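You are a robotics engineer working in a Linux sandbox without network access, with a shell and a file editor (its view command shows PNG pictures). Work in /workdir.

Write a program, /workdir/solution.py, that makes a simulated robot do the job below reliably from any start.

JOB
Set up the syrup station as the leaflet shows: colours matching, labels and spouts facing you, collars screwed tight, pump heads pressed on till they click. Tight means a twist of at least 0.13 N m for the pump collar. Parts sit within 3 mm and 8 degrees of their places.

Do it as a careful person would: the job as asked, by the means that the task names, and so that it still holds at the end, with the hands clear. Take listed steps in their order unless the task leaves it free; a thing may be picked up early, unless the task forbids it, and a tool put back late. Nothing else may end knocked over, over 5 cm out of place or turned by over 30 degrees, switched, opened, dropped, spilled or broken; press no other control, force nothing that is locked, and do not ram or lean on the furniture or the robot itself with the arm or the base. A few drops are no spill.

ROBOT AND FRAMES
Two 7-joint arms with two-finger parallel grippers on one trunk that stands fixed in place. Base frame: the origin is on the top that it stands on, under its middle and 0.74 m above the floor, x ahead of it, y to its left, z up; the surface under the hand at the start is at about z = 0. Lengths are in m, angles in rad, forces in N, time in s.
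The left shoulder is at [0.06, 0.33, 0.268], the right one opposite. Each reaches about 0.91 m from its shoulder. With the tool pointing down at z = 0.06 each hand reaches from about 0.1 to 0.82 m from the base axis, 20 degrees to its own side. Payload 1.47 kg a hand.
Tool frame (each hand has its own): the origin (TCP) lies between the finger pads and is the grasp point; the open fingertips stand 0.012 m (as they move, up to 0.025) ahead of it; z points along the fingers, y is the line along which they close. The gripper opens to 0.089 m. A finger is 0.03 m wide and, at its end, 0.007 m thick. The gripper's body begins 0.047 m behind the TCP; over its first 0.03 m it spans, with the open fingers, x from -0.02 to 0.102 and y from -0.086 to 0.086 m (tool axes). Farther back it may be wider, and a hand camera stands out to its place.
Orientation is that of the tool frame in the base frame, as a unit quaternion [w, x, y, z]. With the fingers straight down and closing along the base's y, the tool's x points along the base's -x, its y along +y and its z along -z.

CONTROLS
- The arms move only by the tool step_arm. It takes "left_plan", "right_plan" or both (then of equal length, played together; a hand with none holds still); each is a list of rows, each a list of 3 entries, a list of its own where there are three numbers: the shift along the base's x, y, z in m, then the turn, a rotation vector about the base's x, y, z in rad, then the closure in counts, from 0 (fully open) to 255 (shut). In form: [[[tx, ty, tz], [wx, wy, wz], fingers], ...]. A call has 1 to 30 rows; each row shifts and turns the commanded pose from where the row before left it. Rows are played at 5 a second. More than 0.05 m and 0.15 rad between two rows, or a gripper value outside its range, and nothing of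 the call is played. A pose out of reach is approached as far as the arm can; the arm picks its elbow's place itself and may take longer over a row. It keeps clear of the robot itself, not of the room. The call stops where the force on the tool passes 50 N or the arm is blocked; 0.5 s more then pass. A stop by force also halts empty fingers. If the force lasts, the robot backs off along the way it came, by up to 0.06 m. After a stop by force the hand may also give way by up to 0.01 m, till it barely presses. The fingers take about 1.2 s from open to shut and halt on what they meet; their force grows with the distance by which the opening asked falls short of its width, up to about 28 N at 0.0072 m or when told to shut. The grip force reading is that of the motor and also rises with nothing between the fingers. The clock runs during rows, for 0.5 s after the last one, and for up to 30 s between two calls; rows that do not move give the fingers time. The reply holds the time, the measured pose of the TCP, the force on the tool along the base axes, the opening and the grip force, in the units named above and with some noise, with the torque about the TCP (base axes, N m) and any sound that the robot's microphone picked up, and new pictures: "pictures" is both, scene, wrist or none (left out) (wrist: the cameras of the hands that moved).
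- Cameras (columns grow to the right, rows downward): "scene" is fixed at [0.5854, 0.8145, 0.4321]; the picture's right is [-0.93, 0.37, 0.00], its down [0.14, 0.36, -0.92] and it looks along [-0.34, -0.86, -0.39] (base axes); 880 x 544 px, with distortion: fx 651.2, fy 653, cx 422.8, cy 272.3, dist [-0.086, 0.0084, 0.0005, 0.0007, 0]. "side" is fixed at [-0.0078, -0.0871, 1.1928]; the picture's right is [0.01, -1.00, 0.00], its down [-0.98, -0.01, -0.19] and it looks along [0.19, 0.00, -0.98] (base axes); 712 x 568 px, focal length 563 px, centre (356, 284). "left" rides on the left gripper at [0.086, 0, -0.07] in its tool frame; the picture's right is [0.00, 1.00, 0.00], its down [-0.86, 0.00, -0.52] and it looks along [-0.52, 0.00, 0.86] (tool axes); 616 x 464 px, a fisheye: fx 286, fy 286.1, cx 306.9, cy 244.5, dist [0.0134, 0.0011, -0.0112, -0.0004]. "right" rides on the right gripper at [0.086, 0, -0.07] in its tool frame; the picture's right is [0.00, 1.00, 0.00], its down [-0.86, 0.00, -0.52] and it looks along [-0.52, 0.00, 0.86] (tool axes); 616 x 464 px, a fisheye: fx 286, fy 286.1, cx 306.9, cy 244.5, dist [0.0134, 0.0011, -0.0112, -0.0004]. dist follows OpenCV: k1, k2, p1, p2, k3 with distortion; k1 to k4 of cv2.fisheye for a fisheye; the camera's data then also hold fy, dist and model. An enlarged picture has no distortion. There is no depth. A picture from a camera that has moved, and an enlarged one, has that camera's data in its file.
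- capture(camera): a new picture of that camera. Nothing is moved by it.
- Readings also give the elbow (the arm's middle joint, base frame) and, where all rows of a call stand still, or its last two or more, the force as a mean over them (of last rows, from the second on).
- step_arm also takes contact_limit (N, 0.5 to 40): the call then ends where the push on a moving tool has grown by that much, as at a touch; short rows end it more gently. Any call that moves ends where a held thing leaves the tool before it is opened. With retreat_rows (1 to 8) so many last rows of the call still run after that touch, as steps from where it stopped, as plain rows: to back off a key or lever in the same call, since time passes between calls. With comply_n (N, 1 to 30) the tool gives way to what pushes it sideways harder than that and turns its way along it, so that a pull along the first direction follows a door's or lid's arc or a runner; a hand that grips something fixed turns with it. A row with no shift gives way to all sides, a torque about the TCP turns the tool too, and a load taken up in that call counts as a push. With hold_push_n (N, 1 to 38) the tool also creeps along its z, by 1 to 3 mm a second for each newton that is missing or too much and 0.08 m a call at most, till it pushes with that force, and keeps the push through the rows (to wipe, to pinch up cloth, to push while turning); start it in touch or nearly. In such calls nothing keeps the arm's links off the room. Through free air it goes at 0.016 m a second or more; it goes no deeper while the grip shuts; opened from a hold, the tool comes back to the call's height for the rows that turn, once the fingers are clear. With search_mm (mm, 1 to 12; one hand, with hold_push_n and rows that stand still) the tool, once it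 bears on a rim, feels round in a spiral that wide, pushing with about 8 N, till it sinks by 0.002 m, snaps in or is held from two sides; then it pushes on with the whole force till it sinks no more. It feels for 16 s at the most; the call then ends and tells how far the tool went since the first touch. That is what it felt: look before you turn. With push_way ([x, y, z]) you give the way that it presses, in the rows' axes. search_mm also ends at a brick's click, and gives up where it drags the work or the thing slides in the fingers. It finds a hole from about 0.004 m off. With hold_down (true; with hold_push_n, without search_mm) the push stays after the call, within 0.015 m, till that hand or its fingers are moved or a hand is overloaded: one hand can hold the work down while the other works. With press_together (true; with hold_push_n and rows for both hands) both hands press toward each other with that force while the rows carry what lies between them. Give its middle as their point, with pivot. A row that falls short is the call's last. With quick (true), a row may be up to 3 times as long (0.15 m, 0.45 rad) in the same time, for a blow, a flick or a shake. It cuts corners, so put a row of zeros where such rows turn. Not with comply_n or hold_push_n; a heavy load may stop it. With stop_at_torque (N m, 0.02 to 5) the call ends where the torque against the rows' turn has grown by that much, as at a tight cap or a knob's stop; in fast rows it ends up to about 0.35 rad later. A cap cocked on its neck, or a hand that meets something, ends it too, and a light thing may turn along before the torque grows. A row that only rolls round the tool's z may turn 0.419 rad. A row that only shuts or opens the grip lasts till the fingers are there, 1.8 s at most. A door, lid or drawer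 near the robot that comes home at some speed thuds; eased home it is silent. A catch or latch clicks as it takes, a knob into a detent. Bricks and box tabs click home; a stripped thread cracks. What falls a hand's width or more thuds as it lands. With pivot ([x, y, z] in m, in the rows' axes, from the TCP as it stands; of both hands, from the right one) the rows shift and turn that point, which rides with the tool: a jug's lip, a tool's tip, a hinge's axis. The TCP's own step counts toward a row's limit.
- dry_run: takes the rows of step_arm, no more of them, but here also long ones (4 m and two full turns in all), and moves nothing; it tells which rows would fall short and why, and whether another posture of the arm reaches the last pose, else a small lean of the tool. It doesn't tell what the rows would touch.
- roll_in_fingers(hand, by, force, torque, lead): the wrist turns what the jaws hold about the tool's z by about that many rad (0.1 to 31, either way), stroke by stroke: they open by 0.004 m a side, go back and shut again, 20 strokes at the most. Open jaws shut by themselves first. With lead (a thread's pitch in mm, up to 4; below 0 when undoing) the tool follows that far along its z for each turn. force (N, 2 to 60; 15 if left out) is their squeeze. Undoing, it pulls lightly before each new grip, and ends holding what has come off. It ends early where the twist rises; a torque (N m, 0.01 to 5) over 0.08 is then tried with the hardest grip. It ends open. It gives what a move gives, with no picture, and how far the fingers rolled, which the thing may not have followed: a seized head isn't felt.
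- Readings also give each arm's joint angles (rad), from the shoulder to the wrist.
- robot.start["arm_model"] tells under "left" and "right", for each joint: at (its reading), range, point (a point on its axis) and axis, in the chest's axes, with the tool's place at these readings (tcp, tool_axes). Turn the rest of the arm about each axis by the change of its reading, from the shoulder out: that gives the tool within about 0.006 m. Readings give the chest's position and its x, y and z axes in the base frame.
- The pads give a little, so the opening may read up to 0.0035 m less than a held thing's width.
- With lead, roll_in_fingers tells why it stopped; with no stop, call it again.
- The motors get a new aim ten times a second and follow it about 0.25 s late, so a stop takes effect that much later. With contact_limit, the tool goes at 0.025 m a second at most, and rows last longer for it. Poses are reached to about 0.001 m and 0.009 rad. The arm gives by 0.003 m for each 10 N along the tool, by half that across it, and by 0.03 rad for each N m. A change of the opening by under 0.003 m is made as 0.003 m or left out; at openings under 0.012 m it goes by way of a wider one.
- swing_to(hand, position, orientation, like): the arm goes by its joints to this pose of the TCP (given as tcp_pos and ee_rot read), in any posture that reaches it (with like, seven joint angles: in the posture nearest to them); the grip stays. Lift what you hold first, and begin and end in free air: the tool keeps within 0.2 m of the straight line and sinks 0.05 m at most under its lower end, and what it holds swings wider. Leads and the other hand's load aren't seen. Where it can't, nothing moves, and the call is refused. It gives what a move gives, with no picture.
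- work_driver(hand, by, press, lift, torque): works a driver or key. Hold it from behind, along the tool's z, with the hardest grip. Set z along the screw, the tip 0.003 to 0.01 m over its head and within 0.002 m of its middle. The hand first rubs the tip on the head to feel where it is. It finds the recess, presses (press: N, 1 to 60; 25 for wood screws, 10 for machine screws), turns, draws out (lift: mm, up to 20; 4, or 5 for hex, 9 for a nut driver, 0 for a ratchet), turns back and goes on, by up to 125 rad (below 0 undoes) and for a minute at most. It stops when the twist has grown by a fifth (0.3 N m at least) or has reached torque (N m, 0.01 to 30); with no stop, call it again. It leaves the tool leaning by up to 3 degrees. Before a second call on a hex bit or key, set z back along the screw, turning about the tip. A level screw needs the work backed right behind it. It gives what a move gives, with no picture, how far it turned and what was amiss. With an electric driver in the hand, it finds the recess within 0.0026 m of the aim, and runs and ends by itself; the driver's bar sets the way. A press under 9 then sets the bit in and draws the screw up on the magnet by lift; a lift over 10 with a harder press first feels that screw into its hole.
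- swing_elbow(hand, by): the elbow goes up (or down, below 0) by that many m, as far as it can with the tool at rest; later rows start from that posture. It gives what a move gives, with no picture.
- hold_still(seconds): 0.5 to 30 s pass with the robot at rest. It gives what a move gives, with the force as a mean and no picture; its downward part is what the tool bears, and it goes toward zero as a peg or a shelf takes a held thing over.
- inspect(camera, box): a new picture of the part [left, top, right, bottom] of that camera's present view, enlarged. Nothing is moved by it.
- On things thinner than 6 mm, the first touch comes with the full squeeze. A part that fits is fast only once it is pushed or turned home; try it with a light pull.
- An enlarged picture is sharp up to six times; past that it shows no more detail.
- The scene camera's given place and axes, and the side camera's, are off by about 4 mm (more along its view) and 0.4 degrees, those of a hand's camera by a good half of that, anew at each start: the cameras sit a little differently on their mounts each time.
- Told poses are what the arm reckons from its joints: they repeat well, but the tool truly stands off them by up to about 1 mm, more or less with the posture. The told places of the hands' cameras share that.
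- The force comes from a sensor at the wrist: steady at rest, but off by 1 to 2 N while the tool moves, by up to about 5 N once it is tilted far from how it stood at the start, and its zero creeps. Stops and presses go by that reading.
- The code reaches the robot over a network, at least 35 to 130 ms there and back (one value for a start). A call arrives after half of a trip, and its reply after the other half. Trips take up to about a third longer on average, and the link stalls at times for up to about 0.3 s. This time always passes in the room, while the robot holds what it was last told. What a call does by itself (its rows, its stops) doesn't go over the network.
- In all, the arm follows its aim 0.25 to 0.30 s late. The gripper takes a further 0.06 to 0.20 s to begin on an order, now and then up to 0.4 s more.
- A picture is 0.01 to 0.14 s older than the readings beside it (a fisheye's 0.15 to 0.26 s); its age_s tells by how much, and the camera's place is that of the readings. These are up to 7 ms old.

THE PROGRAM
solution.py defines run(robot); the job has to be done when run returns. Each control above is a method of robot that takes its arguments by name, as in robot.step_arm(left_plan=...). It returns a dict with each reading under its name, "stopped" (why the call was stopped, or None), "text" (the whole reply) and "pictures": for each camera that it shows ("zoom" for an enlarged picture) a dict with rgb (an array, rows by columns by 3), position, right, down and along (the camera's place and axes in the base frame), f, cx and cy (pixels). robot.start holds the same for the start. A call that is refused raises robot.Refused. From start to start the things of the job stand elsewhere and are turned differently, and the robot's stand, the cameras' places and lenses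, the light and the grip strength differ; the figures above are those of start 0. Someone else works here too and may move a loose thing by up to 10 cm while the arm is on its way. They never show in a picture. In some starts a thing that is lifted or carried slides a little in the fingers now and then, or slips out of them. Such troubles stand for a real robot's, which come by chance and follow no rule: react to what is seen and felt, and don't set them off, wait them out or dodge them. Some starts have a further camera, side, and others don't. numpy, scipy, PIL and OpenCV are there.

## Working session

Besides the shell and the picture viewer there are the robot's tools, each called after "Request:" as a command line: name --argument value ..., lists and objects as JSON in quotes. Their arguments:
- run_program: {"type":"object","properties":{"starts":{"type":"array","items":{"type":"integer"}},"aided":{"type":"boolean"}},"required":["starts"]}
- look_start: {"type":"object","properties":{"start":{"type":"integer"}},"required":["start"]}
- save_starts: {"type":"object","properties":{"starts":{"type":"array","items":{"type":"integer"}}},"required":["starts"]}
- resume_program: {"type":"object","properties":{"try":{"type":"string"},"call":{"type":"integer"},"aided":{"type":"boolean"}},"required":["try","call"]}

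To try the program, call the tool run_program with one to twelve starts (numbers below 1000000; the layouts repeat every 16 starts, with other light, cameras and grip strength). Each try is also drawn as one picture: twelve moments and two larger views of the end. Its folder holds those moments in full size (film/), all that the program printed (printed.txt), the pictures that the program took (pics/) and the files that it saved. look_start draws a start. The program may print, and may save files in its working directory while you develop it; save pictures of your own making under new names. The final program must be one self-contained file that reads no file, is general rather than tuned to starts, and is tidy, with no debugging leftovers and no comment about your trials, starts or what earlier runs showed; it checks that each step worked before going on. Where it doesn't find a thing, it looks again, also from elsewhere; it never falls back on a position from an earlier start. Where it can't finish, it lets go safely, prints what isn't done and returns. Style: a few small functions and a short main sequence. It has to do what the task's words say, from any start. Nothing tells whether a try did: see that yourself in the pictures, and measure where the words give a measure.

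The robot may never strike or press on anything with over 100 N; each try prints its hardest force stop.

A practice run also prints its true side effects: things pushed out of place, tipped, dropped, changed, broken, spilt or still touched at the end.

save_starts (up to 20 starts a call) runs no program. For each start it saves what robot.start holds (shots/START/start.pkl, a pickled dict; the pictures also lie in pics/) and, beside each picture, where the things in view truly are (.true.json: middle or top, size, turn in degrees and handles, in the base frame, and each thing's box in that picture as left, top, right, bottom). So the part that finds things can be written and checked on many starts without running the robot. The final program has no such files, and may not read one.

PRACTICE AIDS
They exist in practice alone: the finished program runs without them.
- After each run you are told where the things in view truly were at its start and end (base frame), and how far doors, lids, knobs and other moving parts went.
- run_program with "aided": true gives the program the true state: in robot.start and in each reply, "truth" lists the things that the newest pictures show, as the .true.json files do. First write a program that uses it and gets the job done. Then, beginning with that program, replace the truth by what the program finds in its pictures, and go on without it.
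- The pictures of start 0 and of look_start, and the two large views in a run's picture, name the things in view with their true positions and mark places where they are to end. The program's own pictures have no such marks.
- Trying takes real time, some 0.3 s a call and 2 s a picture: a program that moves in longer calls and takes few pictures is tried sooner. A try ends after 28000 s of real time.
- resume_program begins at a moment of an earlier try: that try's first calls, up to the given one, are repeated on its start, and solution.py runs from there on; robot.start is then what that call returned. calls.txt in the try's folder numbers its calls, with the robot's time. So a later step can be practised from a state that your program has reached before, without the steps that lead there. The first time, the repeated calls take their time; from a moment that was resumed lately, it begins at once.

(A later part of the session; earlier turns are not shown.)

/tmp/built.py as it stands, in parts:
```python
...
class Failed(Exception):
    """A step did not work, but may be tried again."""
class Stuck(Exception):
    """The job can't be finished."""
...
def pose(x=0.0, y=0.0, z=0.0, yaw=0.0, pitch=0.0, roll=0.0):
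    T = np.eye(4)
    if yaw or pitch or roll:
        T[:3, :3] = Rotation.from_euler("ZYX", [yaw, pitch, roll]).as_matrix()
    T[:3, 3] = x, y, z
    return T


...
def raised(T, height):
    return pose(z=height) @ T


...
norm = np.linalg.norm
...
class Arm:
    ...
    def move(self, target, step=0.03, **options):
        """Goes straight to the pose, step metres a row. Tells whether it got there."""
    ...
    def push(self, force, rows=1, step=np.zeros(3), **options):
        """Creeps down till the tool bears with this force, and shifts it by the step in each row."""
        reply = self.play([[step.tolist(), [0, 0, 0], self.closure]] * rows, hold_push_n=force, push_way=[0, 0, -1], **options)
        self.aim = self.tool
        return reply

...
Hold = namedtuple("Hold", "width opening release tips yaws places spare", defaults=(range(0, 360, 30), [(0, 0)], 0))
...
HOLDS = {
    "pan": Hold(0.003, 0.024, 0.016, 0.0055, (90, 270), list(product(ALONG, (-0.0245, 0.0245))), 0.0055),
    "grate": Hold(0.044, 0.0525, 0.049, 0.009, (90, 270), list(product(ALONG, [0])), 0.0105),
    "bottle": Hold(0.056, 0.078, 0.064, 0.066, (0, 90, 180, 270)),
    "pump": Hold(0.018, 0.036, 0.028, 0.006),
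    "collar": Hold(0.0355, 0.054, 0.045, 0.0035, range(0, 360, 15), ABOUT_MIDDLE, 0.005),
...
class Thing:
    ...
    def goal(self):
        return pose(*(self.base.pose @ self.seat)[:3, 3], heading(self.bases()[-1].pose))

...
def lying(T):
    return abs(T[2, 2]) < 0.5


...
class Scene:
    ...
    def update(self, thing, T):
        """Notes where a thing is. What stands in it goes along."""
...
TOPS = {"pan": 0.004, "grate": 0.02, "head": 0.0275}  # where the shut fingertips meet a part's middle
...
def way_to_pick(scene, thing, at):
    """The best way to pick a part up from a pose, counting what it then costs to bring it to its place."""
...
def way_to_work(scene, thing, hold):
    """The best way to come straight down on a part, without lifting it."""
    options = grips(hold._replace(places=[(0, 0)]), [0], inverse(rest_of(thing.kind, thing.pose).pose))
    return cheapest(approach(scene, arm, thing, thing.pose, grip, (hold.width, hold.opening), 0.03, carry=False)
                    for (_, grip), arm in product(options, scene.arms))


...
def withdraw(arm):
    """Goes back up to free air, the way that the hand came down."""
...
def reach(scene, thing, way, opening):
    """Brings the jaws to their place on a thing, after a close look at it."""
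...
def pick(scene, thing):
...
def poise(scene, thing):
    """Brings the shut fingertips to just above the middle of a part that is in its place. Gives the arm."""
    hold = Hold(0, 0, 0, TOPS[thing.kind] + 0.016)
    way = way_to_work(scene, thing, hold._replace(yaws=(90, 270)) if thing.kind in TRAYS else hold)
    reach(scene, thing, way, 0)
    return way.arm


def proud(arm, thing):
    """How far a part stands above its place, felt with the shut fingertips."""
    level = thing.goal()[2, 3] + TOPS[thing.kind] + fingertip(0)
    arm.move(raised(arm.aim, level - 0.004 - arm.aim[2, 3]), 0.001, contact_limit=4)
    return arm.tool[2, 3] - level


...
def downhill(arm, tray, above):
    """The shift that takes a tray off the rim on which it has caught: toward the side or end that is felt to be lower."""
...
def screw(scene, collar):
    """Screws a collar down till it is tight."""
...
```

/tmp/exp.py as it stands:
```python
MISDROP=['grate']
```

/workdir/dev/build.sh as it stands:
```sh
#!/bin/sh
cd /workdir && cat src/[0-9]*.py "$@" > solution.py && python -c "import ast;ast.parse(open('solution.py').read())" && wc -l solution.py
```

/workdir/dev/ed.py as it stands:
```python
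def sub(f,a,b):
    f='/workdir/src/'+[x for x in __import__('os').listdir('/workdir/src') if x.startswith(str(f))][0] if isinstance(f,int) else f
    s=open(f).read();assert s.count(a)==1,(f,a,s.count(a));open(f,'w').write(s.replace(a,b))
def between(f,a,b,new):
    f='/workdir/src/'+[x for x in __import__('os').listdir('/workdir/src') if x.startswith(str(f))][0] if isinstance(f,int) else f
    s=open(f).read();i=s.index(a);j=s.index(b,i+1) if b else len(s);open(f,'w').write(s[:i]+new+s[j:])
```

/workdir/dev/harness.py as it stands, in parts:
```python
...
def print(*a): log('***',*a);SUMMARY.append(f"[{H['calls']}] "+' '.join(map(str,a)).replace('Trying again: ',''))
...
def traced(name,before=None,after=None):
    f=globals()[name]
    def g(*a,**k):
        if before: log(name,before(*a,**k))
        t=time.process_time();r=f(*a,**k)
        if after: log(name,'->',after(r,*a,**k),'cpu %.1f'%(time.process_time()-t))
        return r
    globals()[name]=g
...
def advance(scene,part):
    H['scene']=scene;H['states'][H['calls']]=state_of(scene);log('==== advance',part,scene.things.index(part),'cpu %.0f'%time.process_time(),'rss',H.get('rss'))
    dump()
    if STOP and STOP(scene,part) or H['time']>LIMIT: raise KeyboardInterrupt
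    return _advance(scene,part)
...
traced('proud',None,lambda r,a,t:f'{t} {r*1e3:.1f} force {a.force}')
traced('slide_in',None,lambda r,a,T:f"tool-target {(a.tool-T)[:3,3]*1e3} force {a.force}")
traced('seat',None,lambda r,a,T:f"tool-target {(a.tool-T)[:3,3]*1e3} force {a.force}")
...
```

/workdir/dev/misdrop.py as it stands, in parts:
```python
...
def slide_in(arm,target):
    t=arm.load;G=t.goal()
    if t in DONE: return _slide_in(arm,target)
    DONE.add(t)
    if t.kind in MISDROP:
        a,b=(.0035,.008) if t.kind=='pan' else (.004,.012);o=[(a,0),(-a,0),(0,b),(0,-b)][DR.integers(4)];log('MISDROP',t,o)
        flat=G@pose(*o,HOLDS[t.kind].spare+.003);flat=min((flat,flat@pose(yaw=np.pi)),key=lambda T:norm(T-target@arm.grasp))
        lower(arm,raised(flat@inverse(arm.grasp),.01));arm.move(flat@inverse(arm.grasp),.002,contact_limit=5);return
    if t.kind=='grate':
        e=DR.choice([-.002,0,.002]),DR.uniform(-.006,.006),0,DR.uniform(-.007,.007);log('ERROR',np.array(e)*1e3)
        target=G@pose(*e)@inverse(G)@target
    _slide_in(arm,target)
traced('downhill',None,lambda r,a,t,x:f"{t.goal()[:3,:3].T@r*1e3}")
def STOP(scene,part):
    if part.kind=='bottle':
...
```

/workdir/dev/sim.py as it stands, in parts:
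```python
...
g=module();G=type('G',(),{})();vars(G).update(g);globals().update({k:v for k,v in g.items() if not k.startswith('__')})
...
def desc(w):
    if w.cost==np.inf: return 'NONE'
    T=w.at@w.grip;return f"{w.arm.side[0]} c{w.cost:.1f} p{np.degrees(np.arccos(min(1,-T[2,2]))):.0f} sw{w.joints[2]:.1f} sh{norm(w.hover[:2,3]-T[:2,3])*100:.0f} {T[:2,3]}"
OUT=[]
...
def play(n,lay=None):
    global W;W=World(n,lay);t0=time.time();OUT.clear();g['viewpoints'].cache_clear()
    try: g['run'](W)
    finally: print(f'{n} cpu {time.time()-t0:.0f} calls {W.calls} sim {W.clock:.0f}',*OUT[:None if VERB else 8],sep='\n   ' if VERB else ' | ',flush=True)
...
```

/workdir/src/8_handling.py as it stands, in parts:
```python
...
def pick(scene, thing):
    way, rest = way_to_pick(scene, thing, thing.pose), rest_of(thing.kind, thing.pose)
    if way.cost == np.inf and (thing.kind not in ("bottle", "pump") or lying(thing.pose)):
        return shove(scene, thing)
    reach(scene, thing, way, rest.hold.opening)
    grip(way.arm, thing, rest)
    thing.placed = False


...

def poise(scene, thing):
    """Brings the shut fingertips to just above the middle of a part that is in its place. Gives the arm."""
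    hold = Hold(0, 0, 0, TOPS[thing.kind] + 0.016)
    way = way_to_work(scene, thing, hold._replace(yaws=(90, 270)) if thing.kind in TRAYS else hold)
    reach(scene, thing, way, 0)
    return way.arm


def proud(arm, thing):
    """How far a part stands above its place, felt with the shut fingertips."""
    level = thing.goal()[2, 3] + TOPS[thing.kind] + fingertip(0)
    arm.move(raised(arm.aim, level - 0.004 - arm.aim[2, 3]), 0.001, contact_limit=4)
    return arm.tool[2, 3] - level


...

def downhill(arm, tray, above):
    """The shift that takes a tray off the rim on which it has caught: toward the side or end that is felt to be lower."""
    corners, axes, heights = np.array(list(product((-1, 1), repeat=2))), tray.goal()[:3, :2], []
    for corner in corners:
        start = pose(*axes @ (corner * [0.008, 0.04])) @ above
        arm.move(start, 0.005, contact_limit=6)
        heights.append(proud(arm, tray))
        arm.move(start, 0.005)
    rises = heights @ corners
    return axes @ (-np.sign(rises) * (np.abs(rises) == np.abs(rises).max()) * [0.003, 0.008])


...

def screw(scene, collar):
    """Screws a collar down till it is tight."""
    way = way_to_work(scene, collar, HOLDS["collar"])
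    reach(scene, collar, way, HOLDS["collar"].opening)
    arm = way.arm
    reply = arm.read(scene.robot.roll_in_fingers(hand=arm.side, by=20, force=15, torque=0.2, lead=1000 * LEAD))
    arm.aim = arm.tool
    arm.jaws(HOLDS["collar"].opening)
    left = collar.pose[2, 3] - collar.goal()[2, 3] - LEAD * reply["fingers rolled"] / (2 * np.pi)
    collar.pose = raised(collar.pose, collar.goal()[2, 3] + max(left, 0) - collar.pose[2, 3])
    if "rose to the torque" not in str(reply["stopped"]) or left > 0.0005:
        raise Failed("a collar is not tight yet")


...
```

```bash
. /workdir/dev/env; cd /workdir; cat dev/ed.py; sed -n 1,75p src/5_scene.py; cat dev/sim.py | head -70
```

```text
def sub(f,a,b):
    f='/workdir/src/'+[x for x in __import__('os').listdir('/workdir/src') if x.startswith(str(f))][0] if isinstance(f,int) else f
    s=open(f).read();assert s.count(a)==1,(f,a,s.count(a));open(f,'w').write(s.replace(a,b))
def between(f,a,b,new):
    f='/workdir/src/'+[x for x in __import__('os').listdir('/workdir/src') if x.startswith(str(f))][0] if isinstance(f,int) else f
    s=open(f).read();i=s.index(a);j=s.index(b,i+1) if b else len(s);open(f,'w').write(s[:i]+new+s[j:])
# ---------------------------------------------------------------- the room and the ways through it

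TABLE = block(2000, 2000, -200, 0)
WALLS = [Solid((430, -2000, 0), (900, 2000, 2000)), Solid((-1400, -2000, 0), (-900, 2000, 2000)),
         Solid((-2000, 870, 0), (900, 1400, 2000)), Solid((-2000, -1400, 0), (900, -870, 2000))]
WORK_AREA = Solid((-370, -600, -1000), (330, 600, 1000))
VIEW_HEIGHT = 0.36
CHANCE = np.random.default_rng(0)
BERTH = 25  # the extra room (mm) that one arm gives to the links of the other


class Scene:
    """What is known of the room: the two arms and the things of the job."""

    def __init__(self, robot):
        self.robot = robot
        self.arms = [Arm(robot, side) for side in SHOULDERS]
        self.rack, self.stand, self.leaflet = Thing("rack"), Thing("stand"), Thing("leaflet")
        pan = Thing("pan", self.rack, RECESS)
        self.grate = Thing("grate", pan, pose(z=0.004))
        bottles = [Thing("bottle", self.rack, pocket, colour) for pocket, colour in zip(POCKETS, COLOURS)]
        self.pumps = [Thing("pump", bottle, pose(z=0.122)) for bottle in bottles]
        collars = [Thing("collar", pump, pose(z=-0.01)) for pump in self.pumps]
        heads = [Thing("head", collar, pose(z=0.0375), colour) for collar, colour in zip(collars, COLOURS)]
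        self.steps = [[pan], [self.grate], bottles, self.pumps, collars, heads]
        self.things = [self.rack, self.stand, self.leaflet, *bottles, self.grate, pan, *self.pumps, *heads, *collars]
        self.active = min(self.arms, key=lambda arm: abs(arm.tool[1, 3]))
        self.tried, self.parked = [], {}

    def other(self, arm):
        return self.arms[arm is self.arms[0]]

    def holder(self, thing):
        return next((arm for arm in self.arms if arm.load is thing), None)

    def update(self, thing, T):
        """Notes where a thing is. What stands in it goes along."""
        shift = None if thing.pose is None else T @ inverse(thing.pose)
        thing.pose, thing.found = T, True
        for rider in self.things:
            if rider.base is thing and rider.placed:
                self.update(rider, shift @ rider.pose)
        if thing is self.rack and shift is None:
            self.parked = {self.other(arm): arm.body(berths(self, arm)[0], BERTH) for arm in self.arms}
        if thing is self.stand:
            for pump, holder in zip(self.pumps, HOLDERS):
                if shift is None or pump.found and upright(pump.pose) and not pump.placed and not self.holder(pump):
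                    self.update(pump, T @ holder if shift is None else shift @ pump.pose)

    def doubt(self, thing):
        """Notes that a thing is not where it was thought to be. If it has its place in the rack, that may have moved."""
        (self.rack if thing.placed else thing).found = False

    def solids(self, but=()):
        return [solid for thing in self.things if thing.found and thing not in but for solid in thing.solids()]

    def cover(self, *but):
        """The solids that may hide a thing."""
        return [solid for solid in self.solids(but) if solid.frame[2, 3] > 0.006]

    def ground(self, thing, points):
        """The height at which a thing would lie at these points: a small part may be on the stand, or have fallen on the rack."""
        supports = self.stand.solids()[:1]
        if thing.upset:
            supports = self.stand.solids()[:2] + self.rack.solids() + (self.grate.solids() if self.grate.placed else [])
        tops = [solid.bounds[1, 2] * (solid.distance(points * [1, 1, 0] + solid.frame[:3, 3] * [0, 0, 1]) < 0.003)
                for solid in supports if thing.kind in (*ROUND, "head")]
        return np.max([0 * points[..., 2], *tops], 0)

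    def fixtures(self):
        """The table, the robot's trunk, and the bounds that the arms keep within: narrow ones till the rack is found."""
        frames = [pose(0.2, y) for y in (-0.25, 0.25)] if self.rack.pose is None else [self.rack.pose]
        return [TABLE, *BARRED, *MAST, *PLUGS, *(wall.moved(frame) for frame in frames for wall in WALLS)]

    def partner(self, arm, margin=0):
"""offline end-to-end run: kinematic fake + vision stubbed by truth. usage: sim.py verbose layouts..."""
from fake import *
import time,builtins
np.set_printoptions(precision=2,suppress=True,linewidth=200)
g=module();G=type('G',(),{})();vars(G).update(g);globals().update({k:v for k,v in g.items() if not k.startswith('__')})
LAY=pickle.load(open('/workdir/dev/layouts.pkl','rb'))
class World(Fake):
    def __init__(s,n,lay=None):
        super().__init__(g,n);s.items=[[k,c,T.copy()] for k,c,T in lay or LAY[n]];s.held={};s.widths={};s.clock=0
        cs=iter(COLOURS)
        for it in s.items:
            if it[0]=='head': it[1]=next(cs)
    def tool(s,n): return s.arms[n].forward(s.q[n][None])[0][0]
    def reply(s,**k):
        for n,(it,grasp) in s.held.items(): it[2]=s.tool(n)@grasp
        return super().reply(**k)
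    def swing_to(s,hand,position,orientation,like):
        s.clock+=2+np.abs(np.array(like)-s.q[hand]).max();return super().swing_to(hand,position,orientation,like)
    def step_arm(s,**k):
        extra={};n=[n for n in s.arms if n+'_plan' in k][0];T=s.tool(n);c=k[n+'_plan'][0][2]
        under=[it for it in s.items if it[0] in TOPS and norm(it[2][:2,3]-T[:2,3])<.01 and s.w[n]<.002 and n not in s.held]
        top=max([it[2][2,3]+TOPS[it[0]]+.025 for it in under],default=-1)
        if 'search_mm' in k: k={n+'_plan':[[[0,0,-.003],[0,0,0],c]]}
        elif 'hold_push_n' in k:
            for it in under: it[2][2,3]=.1595;extra=dict(heard='snap')
            k={n+'_plan':[[[0,0,.1595+.0525-T[2,3]],[0,0,0],c]]}
        elif T[2,3]+sum(r[0][2] for r in k[n+'_plan'])<top: k={n+'_plan':[[[0,0,top-T[2,3]],[0,0,0],c]]};extra=dict(stopped='touch')
        super().step_arm(**k)
        for n in s.arms:
            if n+'_plan' not in k: continue
            rows=k[n+'_plan'];s.clock+=.8+sum(max(.2,norm(r[0])/.025*('contact_limit' in k)) for r in rows);T=s.tool(n)
            if n in s.held:
                it=s.held[n][0];w=s.widths[n]
                if s.w[n]>w:
                    del s.held[n];rest=rest_of(it[0],it[2]).pose;hs=np.array(dict(pan=[0,.01],grate=[0,.014],pump=[.1,.132],collar=[0,.127],head=[0,.163]).get(it[0],[0,.01]))
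                    if not s.held: it[2][2,3]=hs[np.abs(hs-it[2][2,3]).argmin()] if upright(rest) else rest[2,3]
                    seat=[x[2] for x in s.items if x[0]=='rack'][0]@RECESS@pose(z=.004*(it[0]=='grate'))
                    if it[0] in TRAYS and norm(seat[:3,3]-it[2][:3,3])<.02: it[2]=seat
                else: s.w[n]=w
            elif not np.any(rows[0][0]) and not np.any(rows[0][1]):
                tip=apply(T,np.array([[0,0,.018]]));d,it=min(((gap(apply(inverse(it[2]),tip),SHAPES[it[0]])[0],it) for it in s.items if it[0] in HOLDS),key=lambda x:x[0])
                w=HOLDS[it[0]].width if (inverse(it[2])@T)[2,2]<-.6 else rest_of(it[0],it[2]).hold.width
                if d<.012 and s.w[n]<w: s.held[n]=it,inverse(T)@it[2];s.w[n]=s.widths[n]=w
        return s.reply(**extra)
    def roll_in_fingers(s,hand,**k):
        T=s.tool(hand);s.clock+=60;it=min((it for it in s.items if it[0]=='collar'),key=lambda it:norm(it[2][:3,3]-T[:3,3]));d=it[2][2,3]-.121;it[2][2,3]-=d
        s.step_arm(**{hand+'_plan':[[[0,0,-d],[0,0,0],100]]});return s.reply(stopped='the twist at the wrist rose to the torque asked for',**{'fingers rolled':12.4})
    def inspect(s,camera,box): return dict(pictures={'zoom':s.capture(camera)['pictures'][camera]})
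W=None
def candidates(thing): return [it[2] for it in W.items if it[0]==thing.kind and it[1]==thing.colour]
def fit(views,thing,start,freedom,others=(),pivot=None,slop=None):
    n=SYMMETRY.get(thing.kind,1)*(30 if SYMMETRY.get(thing.kind)==12 else 1)
    for T in candidates(thing):
        if norm(T[:3,3]-start[:3,3])<max(3*freedom[0],.005) and (thing.placed or views[-1].shows(apply(T,skin_of(thing.kind)),others).mean()>.1):
            T=min((T@pose(yaw=y) for y in np.arange(n)*2*np.pi/n),key=lambda U:norm(U-start))
            if not misfit(T,start,1,.5): return T,.9,np.eye(4)
    return start,0.,np.eye(4)
def spots(scene,view,thing,rest):
    out=[];others=scene.cover(thing)
    for T in candidates(thing):
        if norm(T[:3,3]-view.eye)<.66 and view.shows(apply(T,skin_of(thing.kind)),others).mean()>.6:
            r=rest_of(thing.kind,T).pose
            if upright(rest) and abs(T[2,2])>.7: out.append(pose(*T[:2,3],0,heading(T)+(np.pi/2 if thing.kind=='bottle' else 0)))
            elif r is rest: out.append(T)
    return out
def label_contrast(view,b,turn): return 1.3*any(it[0]=='bottle' and not misfit(it[2],b.pose@pose(yaw=turn),.02,.3) for it in W.items)-.2
g.update(is_dark=lambda view,T:any(it[0]=="grate" and norm(it[2][:2,3]-T[:2,3])<.03 for it in W.items),fit=fit,spots=spots,label_contrast=label_contrast)
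def desc(w):
    if w.cost==np.inf: return 'NONE'
    T=w.at@w.grip;return f"{w.arm.side[0]} c{w.cost:.1f} p{np.degrees(np.arccos(min(1,-T[2,2]))):.0f} sw{w.joints[2]:.1f} sh{norm(w.hover[:2,3]-T[:2,3])*100:.0f} {T[:2,3]}"
```

```bash
. /workdir/dev/env; cd /workdir; cat > /tmp/e.py <<'EOF'
import sys;sys.path.insert(0,'/workdir/dev')
from ed import *
between(8,'def poise(','def proud(','''def poise(scene, thing):
    """Brings the shut fingertips to just above the middle of a part that is in its place. Gives the arm."""
    way = way_to_work(scene, thing, Hold(0, 0, 0, TOPS[thing.kind] + 0.016))
    reach(scene, thing, way, 0)
    return way.arm


''')
between(8,'def downhill(','def screw(','''def slope(arm, tray, offset):
    """How much higher a tray is felt to be at this offset from its middle than at the opposite one."""
    above, heights = arm.aim, []
    for start in (pose(*offset) @ above, pose(*-offset) @ above):
        arm.move(start, 0.005, contact_limit=6)
        heights.append(proud(arm, tray))
        arm.move(start, 0.005)
    arm.move(above, 0.005, contact_limit=6)
    return heights[0] - heights[1]


def bed_in(scene, tray):
    """Feels whether a tray lies flat in its place. If it has caught on a rim, drags it downhill, or else takes it up again."""
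    tray.pose, grate = tray.goal(), tray.kind == "grate"
    arm = poise(scene, tray)
    above, across, along = arm.aim, tray.pose[:3, 0] * (0.014 if grate else 0.003), tray.pose[:3, 1] * 0.04
    for _ in range(5):
        height = proud(arm, tray)
        arm.move(above, 0.005)
        if height < 0.0015:
            break
        rise = slope(arm, tray, along)
        step = -np.sign(rise) * along / 40 if abs(rise) > 0.001 else -np.sign(slope(arm, tray, across)) * tray.pose[:3, 0] / 2500
        proud(arm, tray)
        arm.push(5, 4)
        arm.push(5, 8, step)
        arm.move(raised(arm.aim, 0.008), 0.004)
        arm.move(above, 0.005)
    if height < -0.003:
        tray.found = tray.placed = False
        raise Failed(f"the {tray} is not in its place")
    astride = grate and height < 0.0015 and slope(arm, tray, across) < -0.0007  # of the pan's front wall
    if astride or height >= 0.0015:
        print(f"The {tray} does not lie flat.")
        withdraw(arm)
        tray.pose = tray.pose @ (pose(-0.007, 0, 0.006) if astride else pose(z=HOLDS[tray.kind].spare))
        pick(scene, tray)


''')
sub(8,'''    if way.cost == np.inf and (thing.kind not in ("bottle", "pump") or lying(thing.pose)):''','''    if way.cost == np.inf and not thing.placed and (thing.kind not in ("bottle", "pump") or lying(thing.pose)):''')
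sub('/workdir/dev/misdrop.py','''traced('downhill',None,lambda r,a,t,x:f"{t.goal()[:3,:3].T@r*1e3}")\n''','')
sub('/workdir/dev/harness.py','''traced('slide_in',''','''traced('slope',None,lambda r,a,t,x:f'{t} over {norm(x)*1e3:.0f}: {r*1e3:.2f}')\ntraced('slide_in',''')
EOF
python /tmp/e.py; dev/build.sh; sed -n 70,110p dev/sim.py
cat > dev/t_repick.py <<'EOF'
"""is there a way to re-pick a tray that sits wrongly in the rack?"""
import sys;sys.path.insert(0,'/workdir/dev')
from sim import *
import sim
def stop(scene,part):
    if part.kind=='bottle': raise Stuck('x')
    return G.advance(scene,part)
g['advance']=stop
def bed(S,t):
    OUT.append(f'{t} poise {desc(G.way_to_work(S,t,Hold(0,0,0,TOPS[t.kind]+.016)))[:7]}')
    for T in [pose(z=HOLDS[t.kind].spare)]+[pose(-.007,0,.006)]*(t.kind=='grate'):
        t.pose=t.goal()@T;OUT.append(desc(G.way_to_pick(S,t,t.pose))[:11])
    t.pose=t.goal()
g['FINISHES'].update(pan=bed,grate=bed)
g['go_over']=G.go_over;g['print']=lambda *a:OUT.append(a[0]) if 'Trying' in a[0] else 0
for n in sys.argv[1:]: play(int(n))
EOF
timeout 560 python dev/t_repick.py 0 1 2 3 4 5 6 7 8 9 10 11 12 13 14 15 2>&1 | cut -c1-200
```

```text
1759 solution.py
    T=w.at@w.grip;return f"{w.arm.side[0]} c{w.cost:.1f} p{np.degrees(np.arccos(min(1,-T[2,2]))):.0f} sw{w.joints[2]:.1f} sh{norm(w.hover[:2,3]-T[:2,3])*100:.0f} {T[:2,3]}"
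OUT=[]
def go_over(S,t,w,*a):
    if VERB or w.cost>4.5: OUT.append(f'{t}: {desc(w)}')
    return G.go_over(S,t,w,*a)
def travel(S,a,q):
    ok=G.travel(S,a,q)
    if not ok and VERB: OUT.append(f'no travel {a.side} {a.joints} -> {q}')
    return ok
g['travel']=travel;g['go_over']=go_over;g['print']=lambda *a:OUT.append(' '.join(map(str,a)).replace('Trying again','!'))
def play(n,lay=None):
    global W;W=World(n,lay);t0=time.time();OUT.clear();g['viewpoints'].cache_clear()
    try: g['run'](W)
    finally: print(f'{n} cpu {time.time()-t0:.0f} calls {W.calls} sim {W.clock:.0f}',*OUT[:None if VERB else 8],sep='\n   ' if VERB else ' | ',flush=True)
VERB=0
if __name__=='__main__':
    VERB=int(sys.argv[1])
    for n in sys.argv[2:]: play(int(n))
0 cpu 10 calls 192 sim 230 | pan poise l c0.0  | l c0.5 p0 s | grate poise l c0.0  | l c0.5 p0 s | l c0.5 p0 s
1 cpu 7 calls 169 sim 178 | pan poise r c0.0  | r c0.5 p0 s | grate poise r c0.0  | r c0.5 p0 s | r c0.5 p0 s
2 cpu 14 calls 188 sim 215 | pan poise l c0.3  | l c2.1 p0 s | grate poise l c0.4  | l c2.3 p0 s | l c2.3 p0 s
3 cpu 11 calls 191 sim 243 | pan poise l c0.0  | l c0.5 p0 s | grate poise l c0.0  | l c0.6 p0 s | l c0.6 p0 s
4 cpu 12 calls 188 sim 225 | pan poise l c0.0  | l c0.5 p0 s | grate poise l c0.0  | l c0.5 p0 s | l c0.5 p0 s
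5 cpu 12 calls 178 sim 190 | pan poise r c0.0  | r c1.6 p0 s | grate poise r c0.0  | r c1.2 p0 s | r c1.3 p0 s
6 cpu 10 calls 192 sim 206 | pan poise r c0.0  | r c0.5 p0 s | grate poise r c0.0  | r c0.5 p0 s | r c0.5 p0 s
7 cpu 10 calls 194 sim 248 | pan poise l c0.0  | l c0.5 p0 s | grate poise l c0.0  | l c0.5 p0 s | l c0.5 p0 s
8 cpu 19 calls 195 sim 223 | pan poise r c2.6  | r c4.1 p0 s | grate poise r c1.7  | r c3.8 p0 s | r c4.0 p0 s
9 cpu 10 calls 185 sim 198 | pan poise r c0.0  | r c0.5 p0 s | grate poise r c0.0  | r c0.5 p0 s | r c0.5 p0 s
10 cpu 10 calls 187 sim 219 | pan poise r c0.0  | r c0.5 p0 s | grate poise r c0.0  | r c0.5 p0 s | r c0.5 p0 s
11 cpu 23 calls 202 sim 248 | pan poise l c1.4  | l c6.5 p0 s | grate poise l c1.3  | l c3.2 p0 s | l c3.2 p0 s
12 cpu 13 calls 191 sim 198 | pan poise r c0.0  | r c0.5 p0 s | grate poise r c0.0  | r c0.5 p0 s | r c0.5 p0 s
13 cpu 11 calls 190 sim 203 | pan poise r c0.0  | r c0.5 p0 s | grate poise r c0.0  | r c0.5 p0 s | r c0.5 p0 s
14 cpu 11 calls 193 sim 200 | pan poise r c0.0  | r c0.5 p0 s | grate poise r c0.0  | r c0.5 p0 s | r c0.5 p0 s
15 cpu 10 calls 191 sim 220 | pan poise r c0.0  | r c0.5 p0 s | grate poise r c0.0  | r c0.5 p0 s | r c0.5 p0 s
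```

```bash
. /workdir/dev/env; cd /workdir; cp -r src bak/src_039; sed -i 's/\[DR.integers(4)\]/[DR.choice(4,p=[.2,.6,.1,.1] if t.kind=="grate" else None)]/' dev/misdrop.py; echo "MISDROP=['grate','pan'];LIMIT=1300" > /tmp/exp.py; dev/build.sh dev/harness.py dev/misdrop.py /tmp/exp.py
```

```text
1900 solution.py
```

Request:
run_program --starts '[24,75,11,6,5,66]' --aided true

```text
start 24: the program ran to its end; ended at 307 s after 246 calls; force stops 0; side effects: none; picture: runs/039_start24/film.png
truly, at the start (base frame, m): drip pan middle [0.024, 0.545, 0.008], turned 113.0 degrees; drip grate middle [0.274, 0.477, 0.01], turned -17.0 degrees; small grenadine bottle middle [0.277, 0.604, 0.061], turned -174.0 degrees; syrup pump middle [0.223, 0.035, 0.076], turned -90.0 degrees; small mint bottle middle [0.348, 0.241, 0.061], turned 29.0 degrees; syrup pump middle [0.223, -0.04, 0.076], turned -90.0 degrees; small lemon bottle middle [0.373, 0.658, 0.061], turned 136.0 degrees; syrup pump middle [0.223, -0.115, 0.076], turned -90.0 degrees; pump collar middle [0.081, 0.237, 0.009], turned -141.0 degrees; pump head middle [0.34, 0.053, 0.014], turned -7.0 degrees; pump collar middle [-0.054, 0.077, 0.009], turned 34.0 degrees; pump head middle [0.047, -0.183, 0.014], turned 50.0 degrees; pump collar middle [0.28, 0.067, 0.009], turned -177.0 degrees; pump head middle [-0.006, 0.17, 0.014], turned -22.0 degrees; leaflet middle [0.512, 0.293, 0.133], turned -92.0 degrees; pump stand middle [0.158, -0.04, 0.05], turned -90.0 degrees
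truly, at the end (base frame, m): drip pan middle [0.168, 0.239, 0.024], turned -90.0 degrees; drip grate middle [0.274, 0.477, 0.01], turned -17.0 degrees; small grenadine bottle middle [0.277, 0.604, 0.061], turned -174.0 degrees; syrup pump middle [0.223, 0.035, 0.076], turned -90.0 degrees; small mint bottle middle [0.348, 0.241, 0.061], turned 29.0 degrees; syrup pump middle [0.223, -0.04, 0.076], turned -90.0 degrees; small lemon bottle middle [0.373, 0.658, 0.061], turned 136.0 degrees; syrup pump middle [0.223, -0.115, 0.076], turned -90.0 degrees; pump collar middle [0.081, 0.237, 0.009], turned -141.0 degrees; pump head middle [0.34, 0.053, 0.014], turned -7.0 degrees; pump collar middle [-0.054, 0.077, 0.009], turned 34.0 degrees; pump head middle [0.047, -0.183, 0.014], turned 50.0 degrees; pump collar middle [0.28, 0.067, 0.009], turned -177.0 degrees; pump head middle [-0.006, 0.17, 0.014], turned -22.0 degrees
[242] there is no room to handle the pan | [242] Stopped: the pan won't go into its place | [246] Not done: pan, grate, red bottle, green bottle, yellow bottle, pump, pump, pump, collar, collar, collar, red head, green head, yellow head

start 75: the program ran to its end; ended at 484 s after 274 calls; force stops 0; side effects: none; picture: runs/039_start75/film.png
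truly, at the start (base frame, m): drip pan middle [0.094, 0.032, 0.008], turned -90.0 degrees; drip grate middle [0.258, 0.066, 0.01], turned -96.0 degrees; small grenadine bottle middle [0.017, -0.184, 0.061], turned -122.0 degrees; syrup pump middle [0.189, -0.476, 0.076], turned -101.0 degrees; small mint bottle middle [0.35, -0.03, 0.061], turned -64.0 degrees; syrup pump middle [0.175, -0.549, 0.076], turned -101.0 degrees; small lemon bottle middle [0.389, 0.182, 0.061], turned -53.0 degrees; syrup pump middle [0.16, -0.623, 0.076], turned -101.0 degrees; pump collar middle [-0.08, -0.054, 0.009], turned 160.0 degrees; pump head middle [0.348, -0.693, 0.014], turned 81.0 degrees; pump collar middle [0.338, -0.46, 0.009], turned -7.0 degrees; pump head middle [0.091, -0.466, 0.024], turned -7.0 degrees; pump collar middle [0.389, -0.573, 0.009], turned -87.0 degrees; pump head middle [0.346, -0.333, 0.014], turned 132.0 degrees; pump stand middle [0.11, -0.537, 0.05], turned -101.0 degrees; leaflet middle [0.502, -0.27, 0.133], turned -90.0 degrees
truly, at the end (base frame, m): drip pan middle [0.169, -0.251, 0.018], turned -90.0 degrees; drip grate middle [0.17, -0.252, 0.024], turned 90.0 degrees; small grenadine bottle middle [0.017, -0.184, 0.061], turned -122.0 degrees; syrup pump middle [0.189, -0.476, 0.076], turned -101.0 degrees; small mint bottle middle [0.35, -0.03, 0.061], turned -64.0 degrees; syrup pump middle [0.175, -0.549, 0.076], turned -101.0 degrees; small lemon bottle middle [0.389, 0.182, 0.061], turned -53.0 degrees; syrup pump middle [0.16, -0.623, 0.076], turned -101.0 degrees; pump collar middle [-0.08, -0.054, 0.009], turned 160.0 degrees; pump head middle [0.348, -0.693, 0.014], turned 81.0 degrees; pump collar middle [0.338, -0.46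, 0.009], turned -7.0 degrees; pump head middle [0.091, -0.466, 0.024], turned -7.0 degrees; pump collar middle [0.389, -0.573, 0.009], turned -87.0 degrees; pump head middle [0.346, -0.333, 0.014], turned 132.0 degrees; syrup rack middle [0.212, -0.25, 0.021], turned -90.0 degrees; leaflet middle [0.502, -0.27, 0.133], turned -90.0 degrees
[183] the grate is not where it was | [274] END pan [ 1. -1.  0.] t0 grate [ 2. -2.  4.] t0

start 11: the program ran to its end; ended at 434 s after 256 calls; force stops 1, the hardest at 50 N; side effects: none; picture: runs/039_start11/film.png
truly, at the start (base frame, m): drip pan middle [0.094, 0.032, 0.008], turned -90.0 degrees; drip grate middle [0.258, 0.066, 0.01], turned -96.0 degrees; small grenadine bottle middle [0.017, -0.184, 0.061], turned -122.0 degrees; syrup pump middle [0.189, -0.476, 0.076], turned -101.0 degrees; small mint bottle middle [0.35, -0.03, 0.061], turned -64.0 degrees; syrup pump middle [0.175, -0.549, 0.076], turned -101.0 degrees; small lemon bottle middle [0.389, 0.182, 0.061], turned -53.0 degrees; syrup pump middle [0.16, -0.623, 0.076], turned -101.0 degrees; pump collar middle [-0.08, -0.054, 0.009], turned 160.0 degrees; pump head middle [0.349, -0.693, 0.014], turned 81.0 degrees; pump collar middle [0.338, -0.46, 0.009], turned -7.0 degrees; pump head middle [0.091, -0.466, 0.024], turned -7.0 degrees; pump collar middle [0.389, -0.573, 0.009], turned -87.0 degrees; pump head middle [0.346, -0.332, 0.014], turned 132.0 degrees; leaflet middle [0.502, -0.269, 0.133], turned -90.0 degrees; pump stand middle [0.111, -0.537, 0.05], turned -101.0 degrees
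truly, at the end (base frame, m): drip pan middle [0.169, -0.251, 0.018], turned -90.0 degrees; drip grate middle [0.177, -0.251, 0.025], turned 90.0 degrees; small grenadine bottle middle [0.017, -0.184, 0.061], turned -122.0 degrees; syrup pump middle [0.189, -0.476, 0.076], turned -101.0 degrees; small mint bottle middle [0.35, -0.03, 0.061], turned -64.0 degrees; syrup pump middle [0.175, -0.549, 0.076], turned -101.0 degrees; small lemon bottle middle [0.389, 0.182, 0.061], turned -53.0 degrees; syrup pump middle [0.16, -0.623, 0.076], turned -101.0 degrees; pump collar middle [-0.08, -0.054, 0.009], turned 160.0 degrees; pump head middle [0.349, -0.693, 0.014], turned 81.0 degrees; pump collar middle [0.338, -0.46, 0.009], turned -7.0 degrees; pump head middle [0.091, -0.466, 0.024], turned -7.0 degrees; pump collar middle [0.389, -0.573, 0.009], turned -87.0 degrees; pump head middle [0.346, -0.332, 0.014], turned 132.0 degrees; syrup rack middle [0.213, -0.25, 0.021], turned -90.0 degrees; leaflet middle [0.502, -0.269, 0.133], turned -90.0 degrees
[256] END pan [ 0. -1.  0.] t0 grate [ 8. -1.  4.] t3

start 6: the program ran to its end; ended at 545 s after 321 calls; force stops 0; side effects: none; picture: runs/039_start6/film.png
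truly, at the start (base frame, m): drip pan middle [0.099, 0.547, 0.008], turned -163.0 degrees; drip grate middle [0.281, 0.561, 0.01], turned -87.0 degrees; small grenadine bottle middle [0.41, 0.466, 0.061], turned 68.0 degrees; syrup pump middle [0.323, 0.024, 0.076], turned -90.0 degrees; small mint bottle middle [0.298, 0.764, 0.061], turned 75.0 degrees; syrup pump middle [0.324, -0.051, 0.076], turned -90.0 degrees; small lemon bottle middle [0.399, 0.681, 0.061], turned -85.0 degrees; syrup pump middle [0.324, -0.126, 0.076], turned -90.0 degrees; pump collar middle [0.152, 0.201, 0.009], turned -126.0 degrees; pump head middle [0.185, -0.213, 0.014], turned -72.0 degrees; pump collar middle [0.17, 0.377, 0.009], turned -66.0 degrees; pump head middle [0.063, 0.091, 0.014], turned -177.0 degrees; pump collar middle [0.386, -0.026, 0.009], turned -120.0 degrees; pump head middle [0.143, 0.097, 0.014], turned 138.0 degrees; leaflet middle [0.585, 0.138, 0.133], turned -79.0 degrees; pump stand middle [0.258, -0.051, 0.05], turned -90.0 degrees
truly, at the end (base frame, m): drip pan middle [0.268, 0.25, 0.018], turned -90.0 degrees; drip grate middle [0.268, 0.25, 0.024], turned 90.0 degrees; small grenadine bottle middle [0.41, 0.466, 0.061], turned 68.0 degrees; syrup pump middle [0.323, 0.024, 0.076], turned -90.0 degrees; small mint bottle middle [0.298, 0.764, 0.061], turned 75.0 degrees; syrup pump middle [0.324, -0.051, 0.076], turned -90.0 degrees; small lemon bottle middle [0.399, 0.681, 0.061], turned -85.0 degrees; syrup pump middle [0.324, -0.126, 0.076], turned -90.0 degrees; pump collar middle [0.152, 0.201, 0.009], turned -126.0 degrees; pump head middle [0.185, -0.213, 0.014], turned -72.0 degrees; pump collar middle [0.17, 0.377, 0.009], turned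 -66.0 degrees; pump head middle [0.063, 0.091, 0.014], turned -177.0 degrees; pump collar middle [0.386, -0.026, 0.009], turned -120.0 degrees; pump head middle [0.143, 0.097, 0.014], turned 138.0 degrees; syrup rack middle [0.312, 0.25, 0.021], turned -90.0 degrees; leaflet middle [0.585, 0.138, 0.133], turned -79.0 degrees
[91] The pan has slipped out of the jaws. | [254] The grate does not lie flat. | [321] END pan [0. 0. 0.] t0 grate [0. 0. 4.] t0

start 5: the program ran to its end; ended at 507 s after 302 calls; force stops 0; side effects: none; picture: runs/039_start5/film.png
truly, at the start (base frame, m): drip pan middle [0.426, 0.574, 0.008], turned 42.0 degrees; drip grate middle [0.752, 0.375, 0.01], turned -137.0 degrees; small grenadine bottle middle [0.538, 0.347, 0.061], turned -157.0 degrees; syrup pump middle [0.269, -0.108, 0.076], turned -150.0 degrees; small mint bottle middle [0.342, 0.312, 0.061], turned -37.0 degrees; syrup pump middle [0.204, -0.146, 0.076], turned -150.0 degrees; small lemon bottle middle [0.556, 0.47, 0.061], turned 97.0 degrees; syrup pump middle [0.139, -0.183, 0.076], turned -150.0 degrees; pump collar middle [0.605, 0.232, 0.009], turned -45.0 degrees; pump head middle [0.204, -0.05, 0.024], turned -133.0 degrees; pump collar middle [0.235, 0.362, 0.009], turned -71.0 degrees; pump head middle [-0.048, 0.113, 0.014], turned -86.0 degrees; pump collar middle [0.1, 0.226, 0.009], turned 17.0 degrees; pump head middle [0.564, 0.146, 0.014], turned -52.0 degrees; leaflet middle [0.572, -0.066, 0.133], turned -142.0 degrees; syrup rack middle [0.397, 0.168, 0.021], turned -135.0 degrees
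truly, at the end (base frame, m): drip pan middle [0.379, 0.21, 0.021], turned -135.0 degrees; drip grate middle [0.752, 0.375, 0.01], turned -137.0 degrees; small grenadine bottle middle [0.538, 0.347, 0.061], turned -157.0 degrees; syrup pump middle [0.269, -0.108, 0.076], turned -150.0 degrees; small mint bottle middle [0.342, 0.312, 0.061], turned -37.0 degrees; syrup pump middle [0.204, -0.146, 0.076], turned -150.0 degrees; small lemon bottle middle [0.556, 0.47, 0.061], turned 97.0 degrees; syrup pump middle [0.139, -0.183, 0.076], turned -150.0 degrees; pump collar middle [0.605, 0.232, 0.009], turned -45.0 degrees; pump head middle [0.204, -0.05, 0.024], turned -133.0 degrees; pump collar middle [0.235, 0.362, 0.009], turned -71.0 degrees; pump head middle [-0.048, 0.113, 0.014], turned -86.0 degrees; pump collar middle [0.1, 0.226, 0.009], turned 17.0 degrees; pump head middle [0.564, 0.146, 0.014], turned -52.0 degrees
[76] the pan is not where it was | [236] The pan does not lie flat. | [295] there is no room to handle the pan | [295] Stopped: the pan won't go into its place | [302] Not done: pan, grate, red bottle, green bottle, yellow bottle, pump, pump, pump, collar, collar, collar, red head, green head, yellow head

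start 66: the program ran to its end; ended at 538 s after 312 calls; force stops 0; side effects: none; picture: runs/039_start66/film.png
truly, at the start (base frame, m): drip pan middle [0.226, 0.255, 0.008], turned -177.0 degrees; drip grate middle [0.186, 0.043, 0.01], turned -101.0 degrees; small grenadine bottle middle [0.355, 0.112, 0.061], turned -78.0 degrees; syrup pump middle [0.223, -0.459, 0.076], turned -87.0 degrees; small mint bottle middle [0.052, -0.183, 0.061], turned 174.0 degrees; syrup pump middle [0.226, -0.534, 0.076], turned -87.0 degrees; small lemon bottle middle [0.482, 0.066, 0.061], turned -15.0 degrees; syrup pump middle [0.23, -0.609, 0.076], turned -87.0 degrees; pump collar middle [0.142, -0.282, 0.009], turned -95.0 degrees; pump head middle [0.301, -0.614, 0.014], turned 9.0 degrees; pump collar middle [0.436, -0.443, 0.009], turned -11.0 degrees; pump head middle [0.089, -0.493, 0.024], turned 8.0 degrees; pump collar middle [0.19, -0.13, 0.009], turned 55.0 degrees; pump head middle [0.332, -0.463, 0.014], turned -170.0 degrees; leaflet middle [0.593, -0.209, 0.133], turned -92.0 degrees; pump stand middle [0.161, -0.537, 0.05], turned -87.0 degrees
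truly, at the end (base frame, m): drip pan middle [0.268, -0.248, 0.018], turned -90.0 degrees; drip grate middle [0.268, -0.249, 0.024], turned 90.0 degrees; small grenadine bottle middle [0.355, 0.112, 0.061], turned -78.0 degrees; syrup pump middle [0.223, -0.459, 0.076], turned -87.0 degrees; small mint bottle middle [0.052, -0.183, 0.061], turned 174.0 degrees; syrup pump middle [0.226, -0.534, 0.076], turned -87.0 degrees; small lemon bottle middle [0.482, 0.066, 0.061], turned -15.0 degrees; syrup pump middle [0.23, -0.609, 0.076], turned -87.0 degrees; pump collar middle [0.142, -0.282, 0.009], turned -95.0 degrees; pump head middle [0.301, -0.614, 0.014], turned 9.0 degrees; pump collar middle [0.436, -0.443, 0.009], turned -11.0 degrees; pump head middle [0.089, -0.493, 0.024], turned 8.0 degrees; pump collar middle [0.19, -0.13, 0.009], turned 55.0 degrees; pump head middle [0.332, -0.463, 0.014], turned -170.0 degrees; syrup rack middle [0.312, -0.249, 0.021], turned -90.0 degrees; leaflet middle [0.593, -0.209, 0.133], turned -92.0 degrees
[91] the pan has slid between the jaws | [246] The grate does not lie flat. | [312] END pan [0. 1. 0.] t0 grate [0. 0. 4.] t0
```

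```bash
. /workdir/dev/env; cd /workdir; for s in 24 5 11; do echo "== $s"; grep -E "MISDROP|proud|slope|PUSH|stopped|\*\*\*|go_over" runs/039_start$s/log.txt | sed -E 's/cpu.*//; s/force \[.*//; s/PUSH.*/PUSH/' | awk '!/stopped: touch/' | cut -c1-130 | uniq | sed -E 's/^\[([0-9]+) [0-9]+s\]/\1/; s/ -> / /; s/proud //' | tr '\n' ';' | cut -c1-1900; echo; done
```

```text
== 24
117 go_over pan l c5.1 pitch14 sw0.0 sh0 at [ 15.  627.1  33.4];135 go_over pan l c1.2 pitch14 sw0.0 sh0 at [143.8 171.1  48.9];149 MISDROP pan (0, -0.008);154 go_over pan NONE;154 *** Trying again: there is no room to handle the pan;158 go_over pan NONE;158 *** Trying again: there is no room to handle the pan;162 go_over pan NONE;162 *** Trying again: there is no room to handle the pan;166 go_over pan NONE;166 *** Trying again: there is no room to handle the pan;170 go_over pan NONE;170 *** Trying again: there is no room to handle the pan;174 go_over pan NONE;174 *** Trying again: there is no room to handle the pan;178 go_over pan NONE;178 *** Trying again: there is no room to handle the pan;182 go_over pan NONE;182 *** Trying again: there is no room to handle the pan;186 go_over pan NONE;186 *** Trying again: there is no room to handle the pan;190 go_over pan NONE;190 *** Trying again: there is no room to handle the pan;194 go_over pan NONE;194 *** Trying again: there is no room to handle the pan;198 go_over pan NONE;198 *** Trying again: there is no room to handle the pan;202 go_over pan NONE;202 *** Trying again: there is no room to handle the pan;206 go_over pan NONE;206 *** Trying again: there is no room to handle the pan;210 go_over pan NONE;210 *** Trying again: there is no room to handle the pan;214 go_over pan NONE;214 *** Trying again: there is no room to handle the pan;218 go_over pan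 NONE;218 *** Trying again: there is no room to handle the pan;222 go_over pan NONE;222 *** Trying again: there is no room to handle the pan;226 go_over pan NONE;226 *** Trying again: there is no room to handle the pan;230 go_over pan NONE;230 *** Trying again: there is no room to handle the pan;234 go_over pan NONE;234 *** Trying again: there is no room to handle the pan;238 go_over pan NONE;238 *** Trying again: there is no room to handle the pan;242 go_over pan NONE;242 ***

== 5
66 go_over pan l c0.9 pitch0 sw0.0 sh0 at [454.  567.9  30.4];76 *** Trying again: the pan is not where it was;82 go_over pan l c1.5 pitch0 sw0.0 sh0 at [524.4 616.2  30.4];99 go_over pan l c0.7 pitch0 sw0.0 sh0 at [334.5 204.4  46.2];111 MISDROP pan (0, 0.008);116 go_over pan r c0.0 pitch0 sw0.0 sh0 at [365.9 199.6  55. ];132 step_arm stopped: stopped in row 15 (right hand): touch heard: None [array([ 0.5, -0.3,  0.2])] ;132 pan 5.3 ;135 step_arm stopped: stopped in row 15 (right hand): touch heard: None [array([-0.3, -0.8,  3.5])] ;135 pan 5.6 ;138 step_arm stopped: stopped in row 14 (right hand): touch heard: None [array([ 0.1, -0.3,  1. ])] ;138 pan 5.0 ;140 slope pan over 40: 0.60 ;142 step_arm stopped: stopped in row 15 (right hand): touch heard: None [array([ 0.1, -0.4,  1. ])] ;142 pan 5.4 ;145 step_arm stopped: stopped in row 14 (right hand): touch heard: None [array([ 0.4, -0.4,  0.9])] ;145 pan 5.4 ;147 slope pan over 3: 0.00 ;148 step_arm stopped: stopped in row 14 (right hand): touch heard: None [array([0.3, 0.1, 1. ])] ;148 pan 5.4 ;149 PUSH;150 PUSH;153 step_arm stopped: stopped in row 11 (right hand): touch heard: None [array([ 0.1, -0.2,  0.6])] ;153 pan 5.3 ;156 step_arm stopped: stopped in row 15 (right hand): touch heard: None [array([ 0. , -0.2,  0.9])] ;156 pan 5.5 ;159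 step_arm stopped: stopped in row 14 (right hand): touch heard: None [array([-0.1, -0.4,  1.1])] ;159 pan 4.9 ;161 slope pan over 40: 0.60 ;163 step_arm stopped: stopped in row 12 (right hand): touch heard: None [array([ 0.4, -0.3,  0.9])] ;163 pan 5.5 ;166 step_arm stopped: stopped in row 14 (right hand): touch heard: None [array([ 0. , -0.3,  1.1])] ;166 pan 5.5 ;168 slope pan over 3: 0.00 ;169 step_arm stopped: stopped in row 15 (right hand): touch heard: None [array([-0.1, -0.6,  1.7])] ;169 pan 5.4 ;170 PUSH;171 PUSH;174 step_arm stopped: stopped in row 10 (right hand): touch 

== 11
89 go_over pan l c5.5 pitch0 sw0.5 sh5 at [71.9 77.1 30.4];113 go_over pan l c1.5 pitch0 sw-0.5 sh5 at [ 144.9 -205.1   45.9];128 MISDROP pan (0, -0.008);133 go_over pan l c1.7 pitch0 sw0.0 sh0 at [ 169.6 -249.4   55. ];146 step_arm stopped: stopped in row 12 (left hand): touch heard: None [array([-0.3, -0.5,  0.3])] ;146 pan 5.4 ;149 step_arm stopped: stopped in row 14 (left hand): touch heard: None [array([-0.3, -0.1,  0.3])] ;149 pan 5.2 ;151 step_arm stopped: None heard: None [array([-0.3, -0.1, -0.1])] time: 230.2;152 pan 16.2 ;153 step_arm stopped: None heard: None [array([-0.6,  0. , -0.2])] time: 236.3;154 slope pan over 40: -11.00 ;155 step_arm stopped: stopped in row 14 (left hand): touch heard: None [array([-0.3, -0.2,  0.5])] ;155 pan 5.5 ;156 PUSH;157 PUSH;160 step_arm stopped: stopped in row 13 (left hand): touch heard: None [array([-0.4, -0.1, -0.2])] ;160 pan 2.9 ;163 step_arm stopped: stopped in row 16 (left hand): touch heard: None [array([-0.4,  0.1, -0.1])] ;163 pan 1.7 ;165 step_arm stopped: None heard: None [array([-0.3, -0.4, -0.1])] time: 261.8;166 pan 15.8 ;167 step_arm stopped: None heard: None [array([-0.9,  0. , -0.2])] time: 267.8;168 slope pan over 40: -14.10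 ;169 step_arm stopped: stopped in row 17 (left hand): touch heard: None [array([-0.3, -0.1,  1.5])] ;169 pan 2.8 ;170 PUSH;171 PUSH;171 step_arm stopped: stopped in row 8 (left hand): the force on the tool passed its limit at 50 N (the readings are from a;174 step_arm stopped: stopped in row 20 (left hand): touch heard: None [array([-0.4,  0.2,  0.3])] ;174 pan -0.4 ;177 go_over grate l c2.8 pitch0 sw0.0 sh0 at [254.7  21.5  31.8];193 go_over grate l c1.9 pitch9 sw-0.5 sh5 at [ 167.  -203.8   56. ];205 MISDROP grate (0.004, 0);210 go_over grate l c1.6 pitch0 sw0.0 sh0 at [ 168.8 -249.3   75. ];223 step_arm stopped: stopped in row 9 (left hand): touch heard: None [array([-0.3, -0.1, -
```

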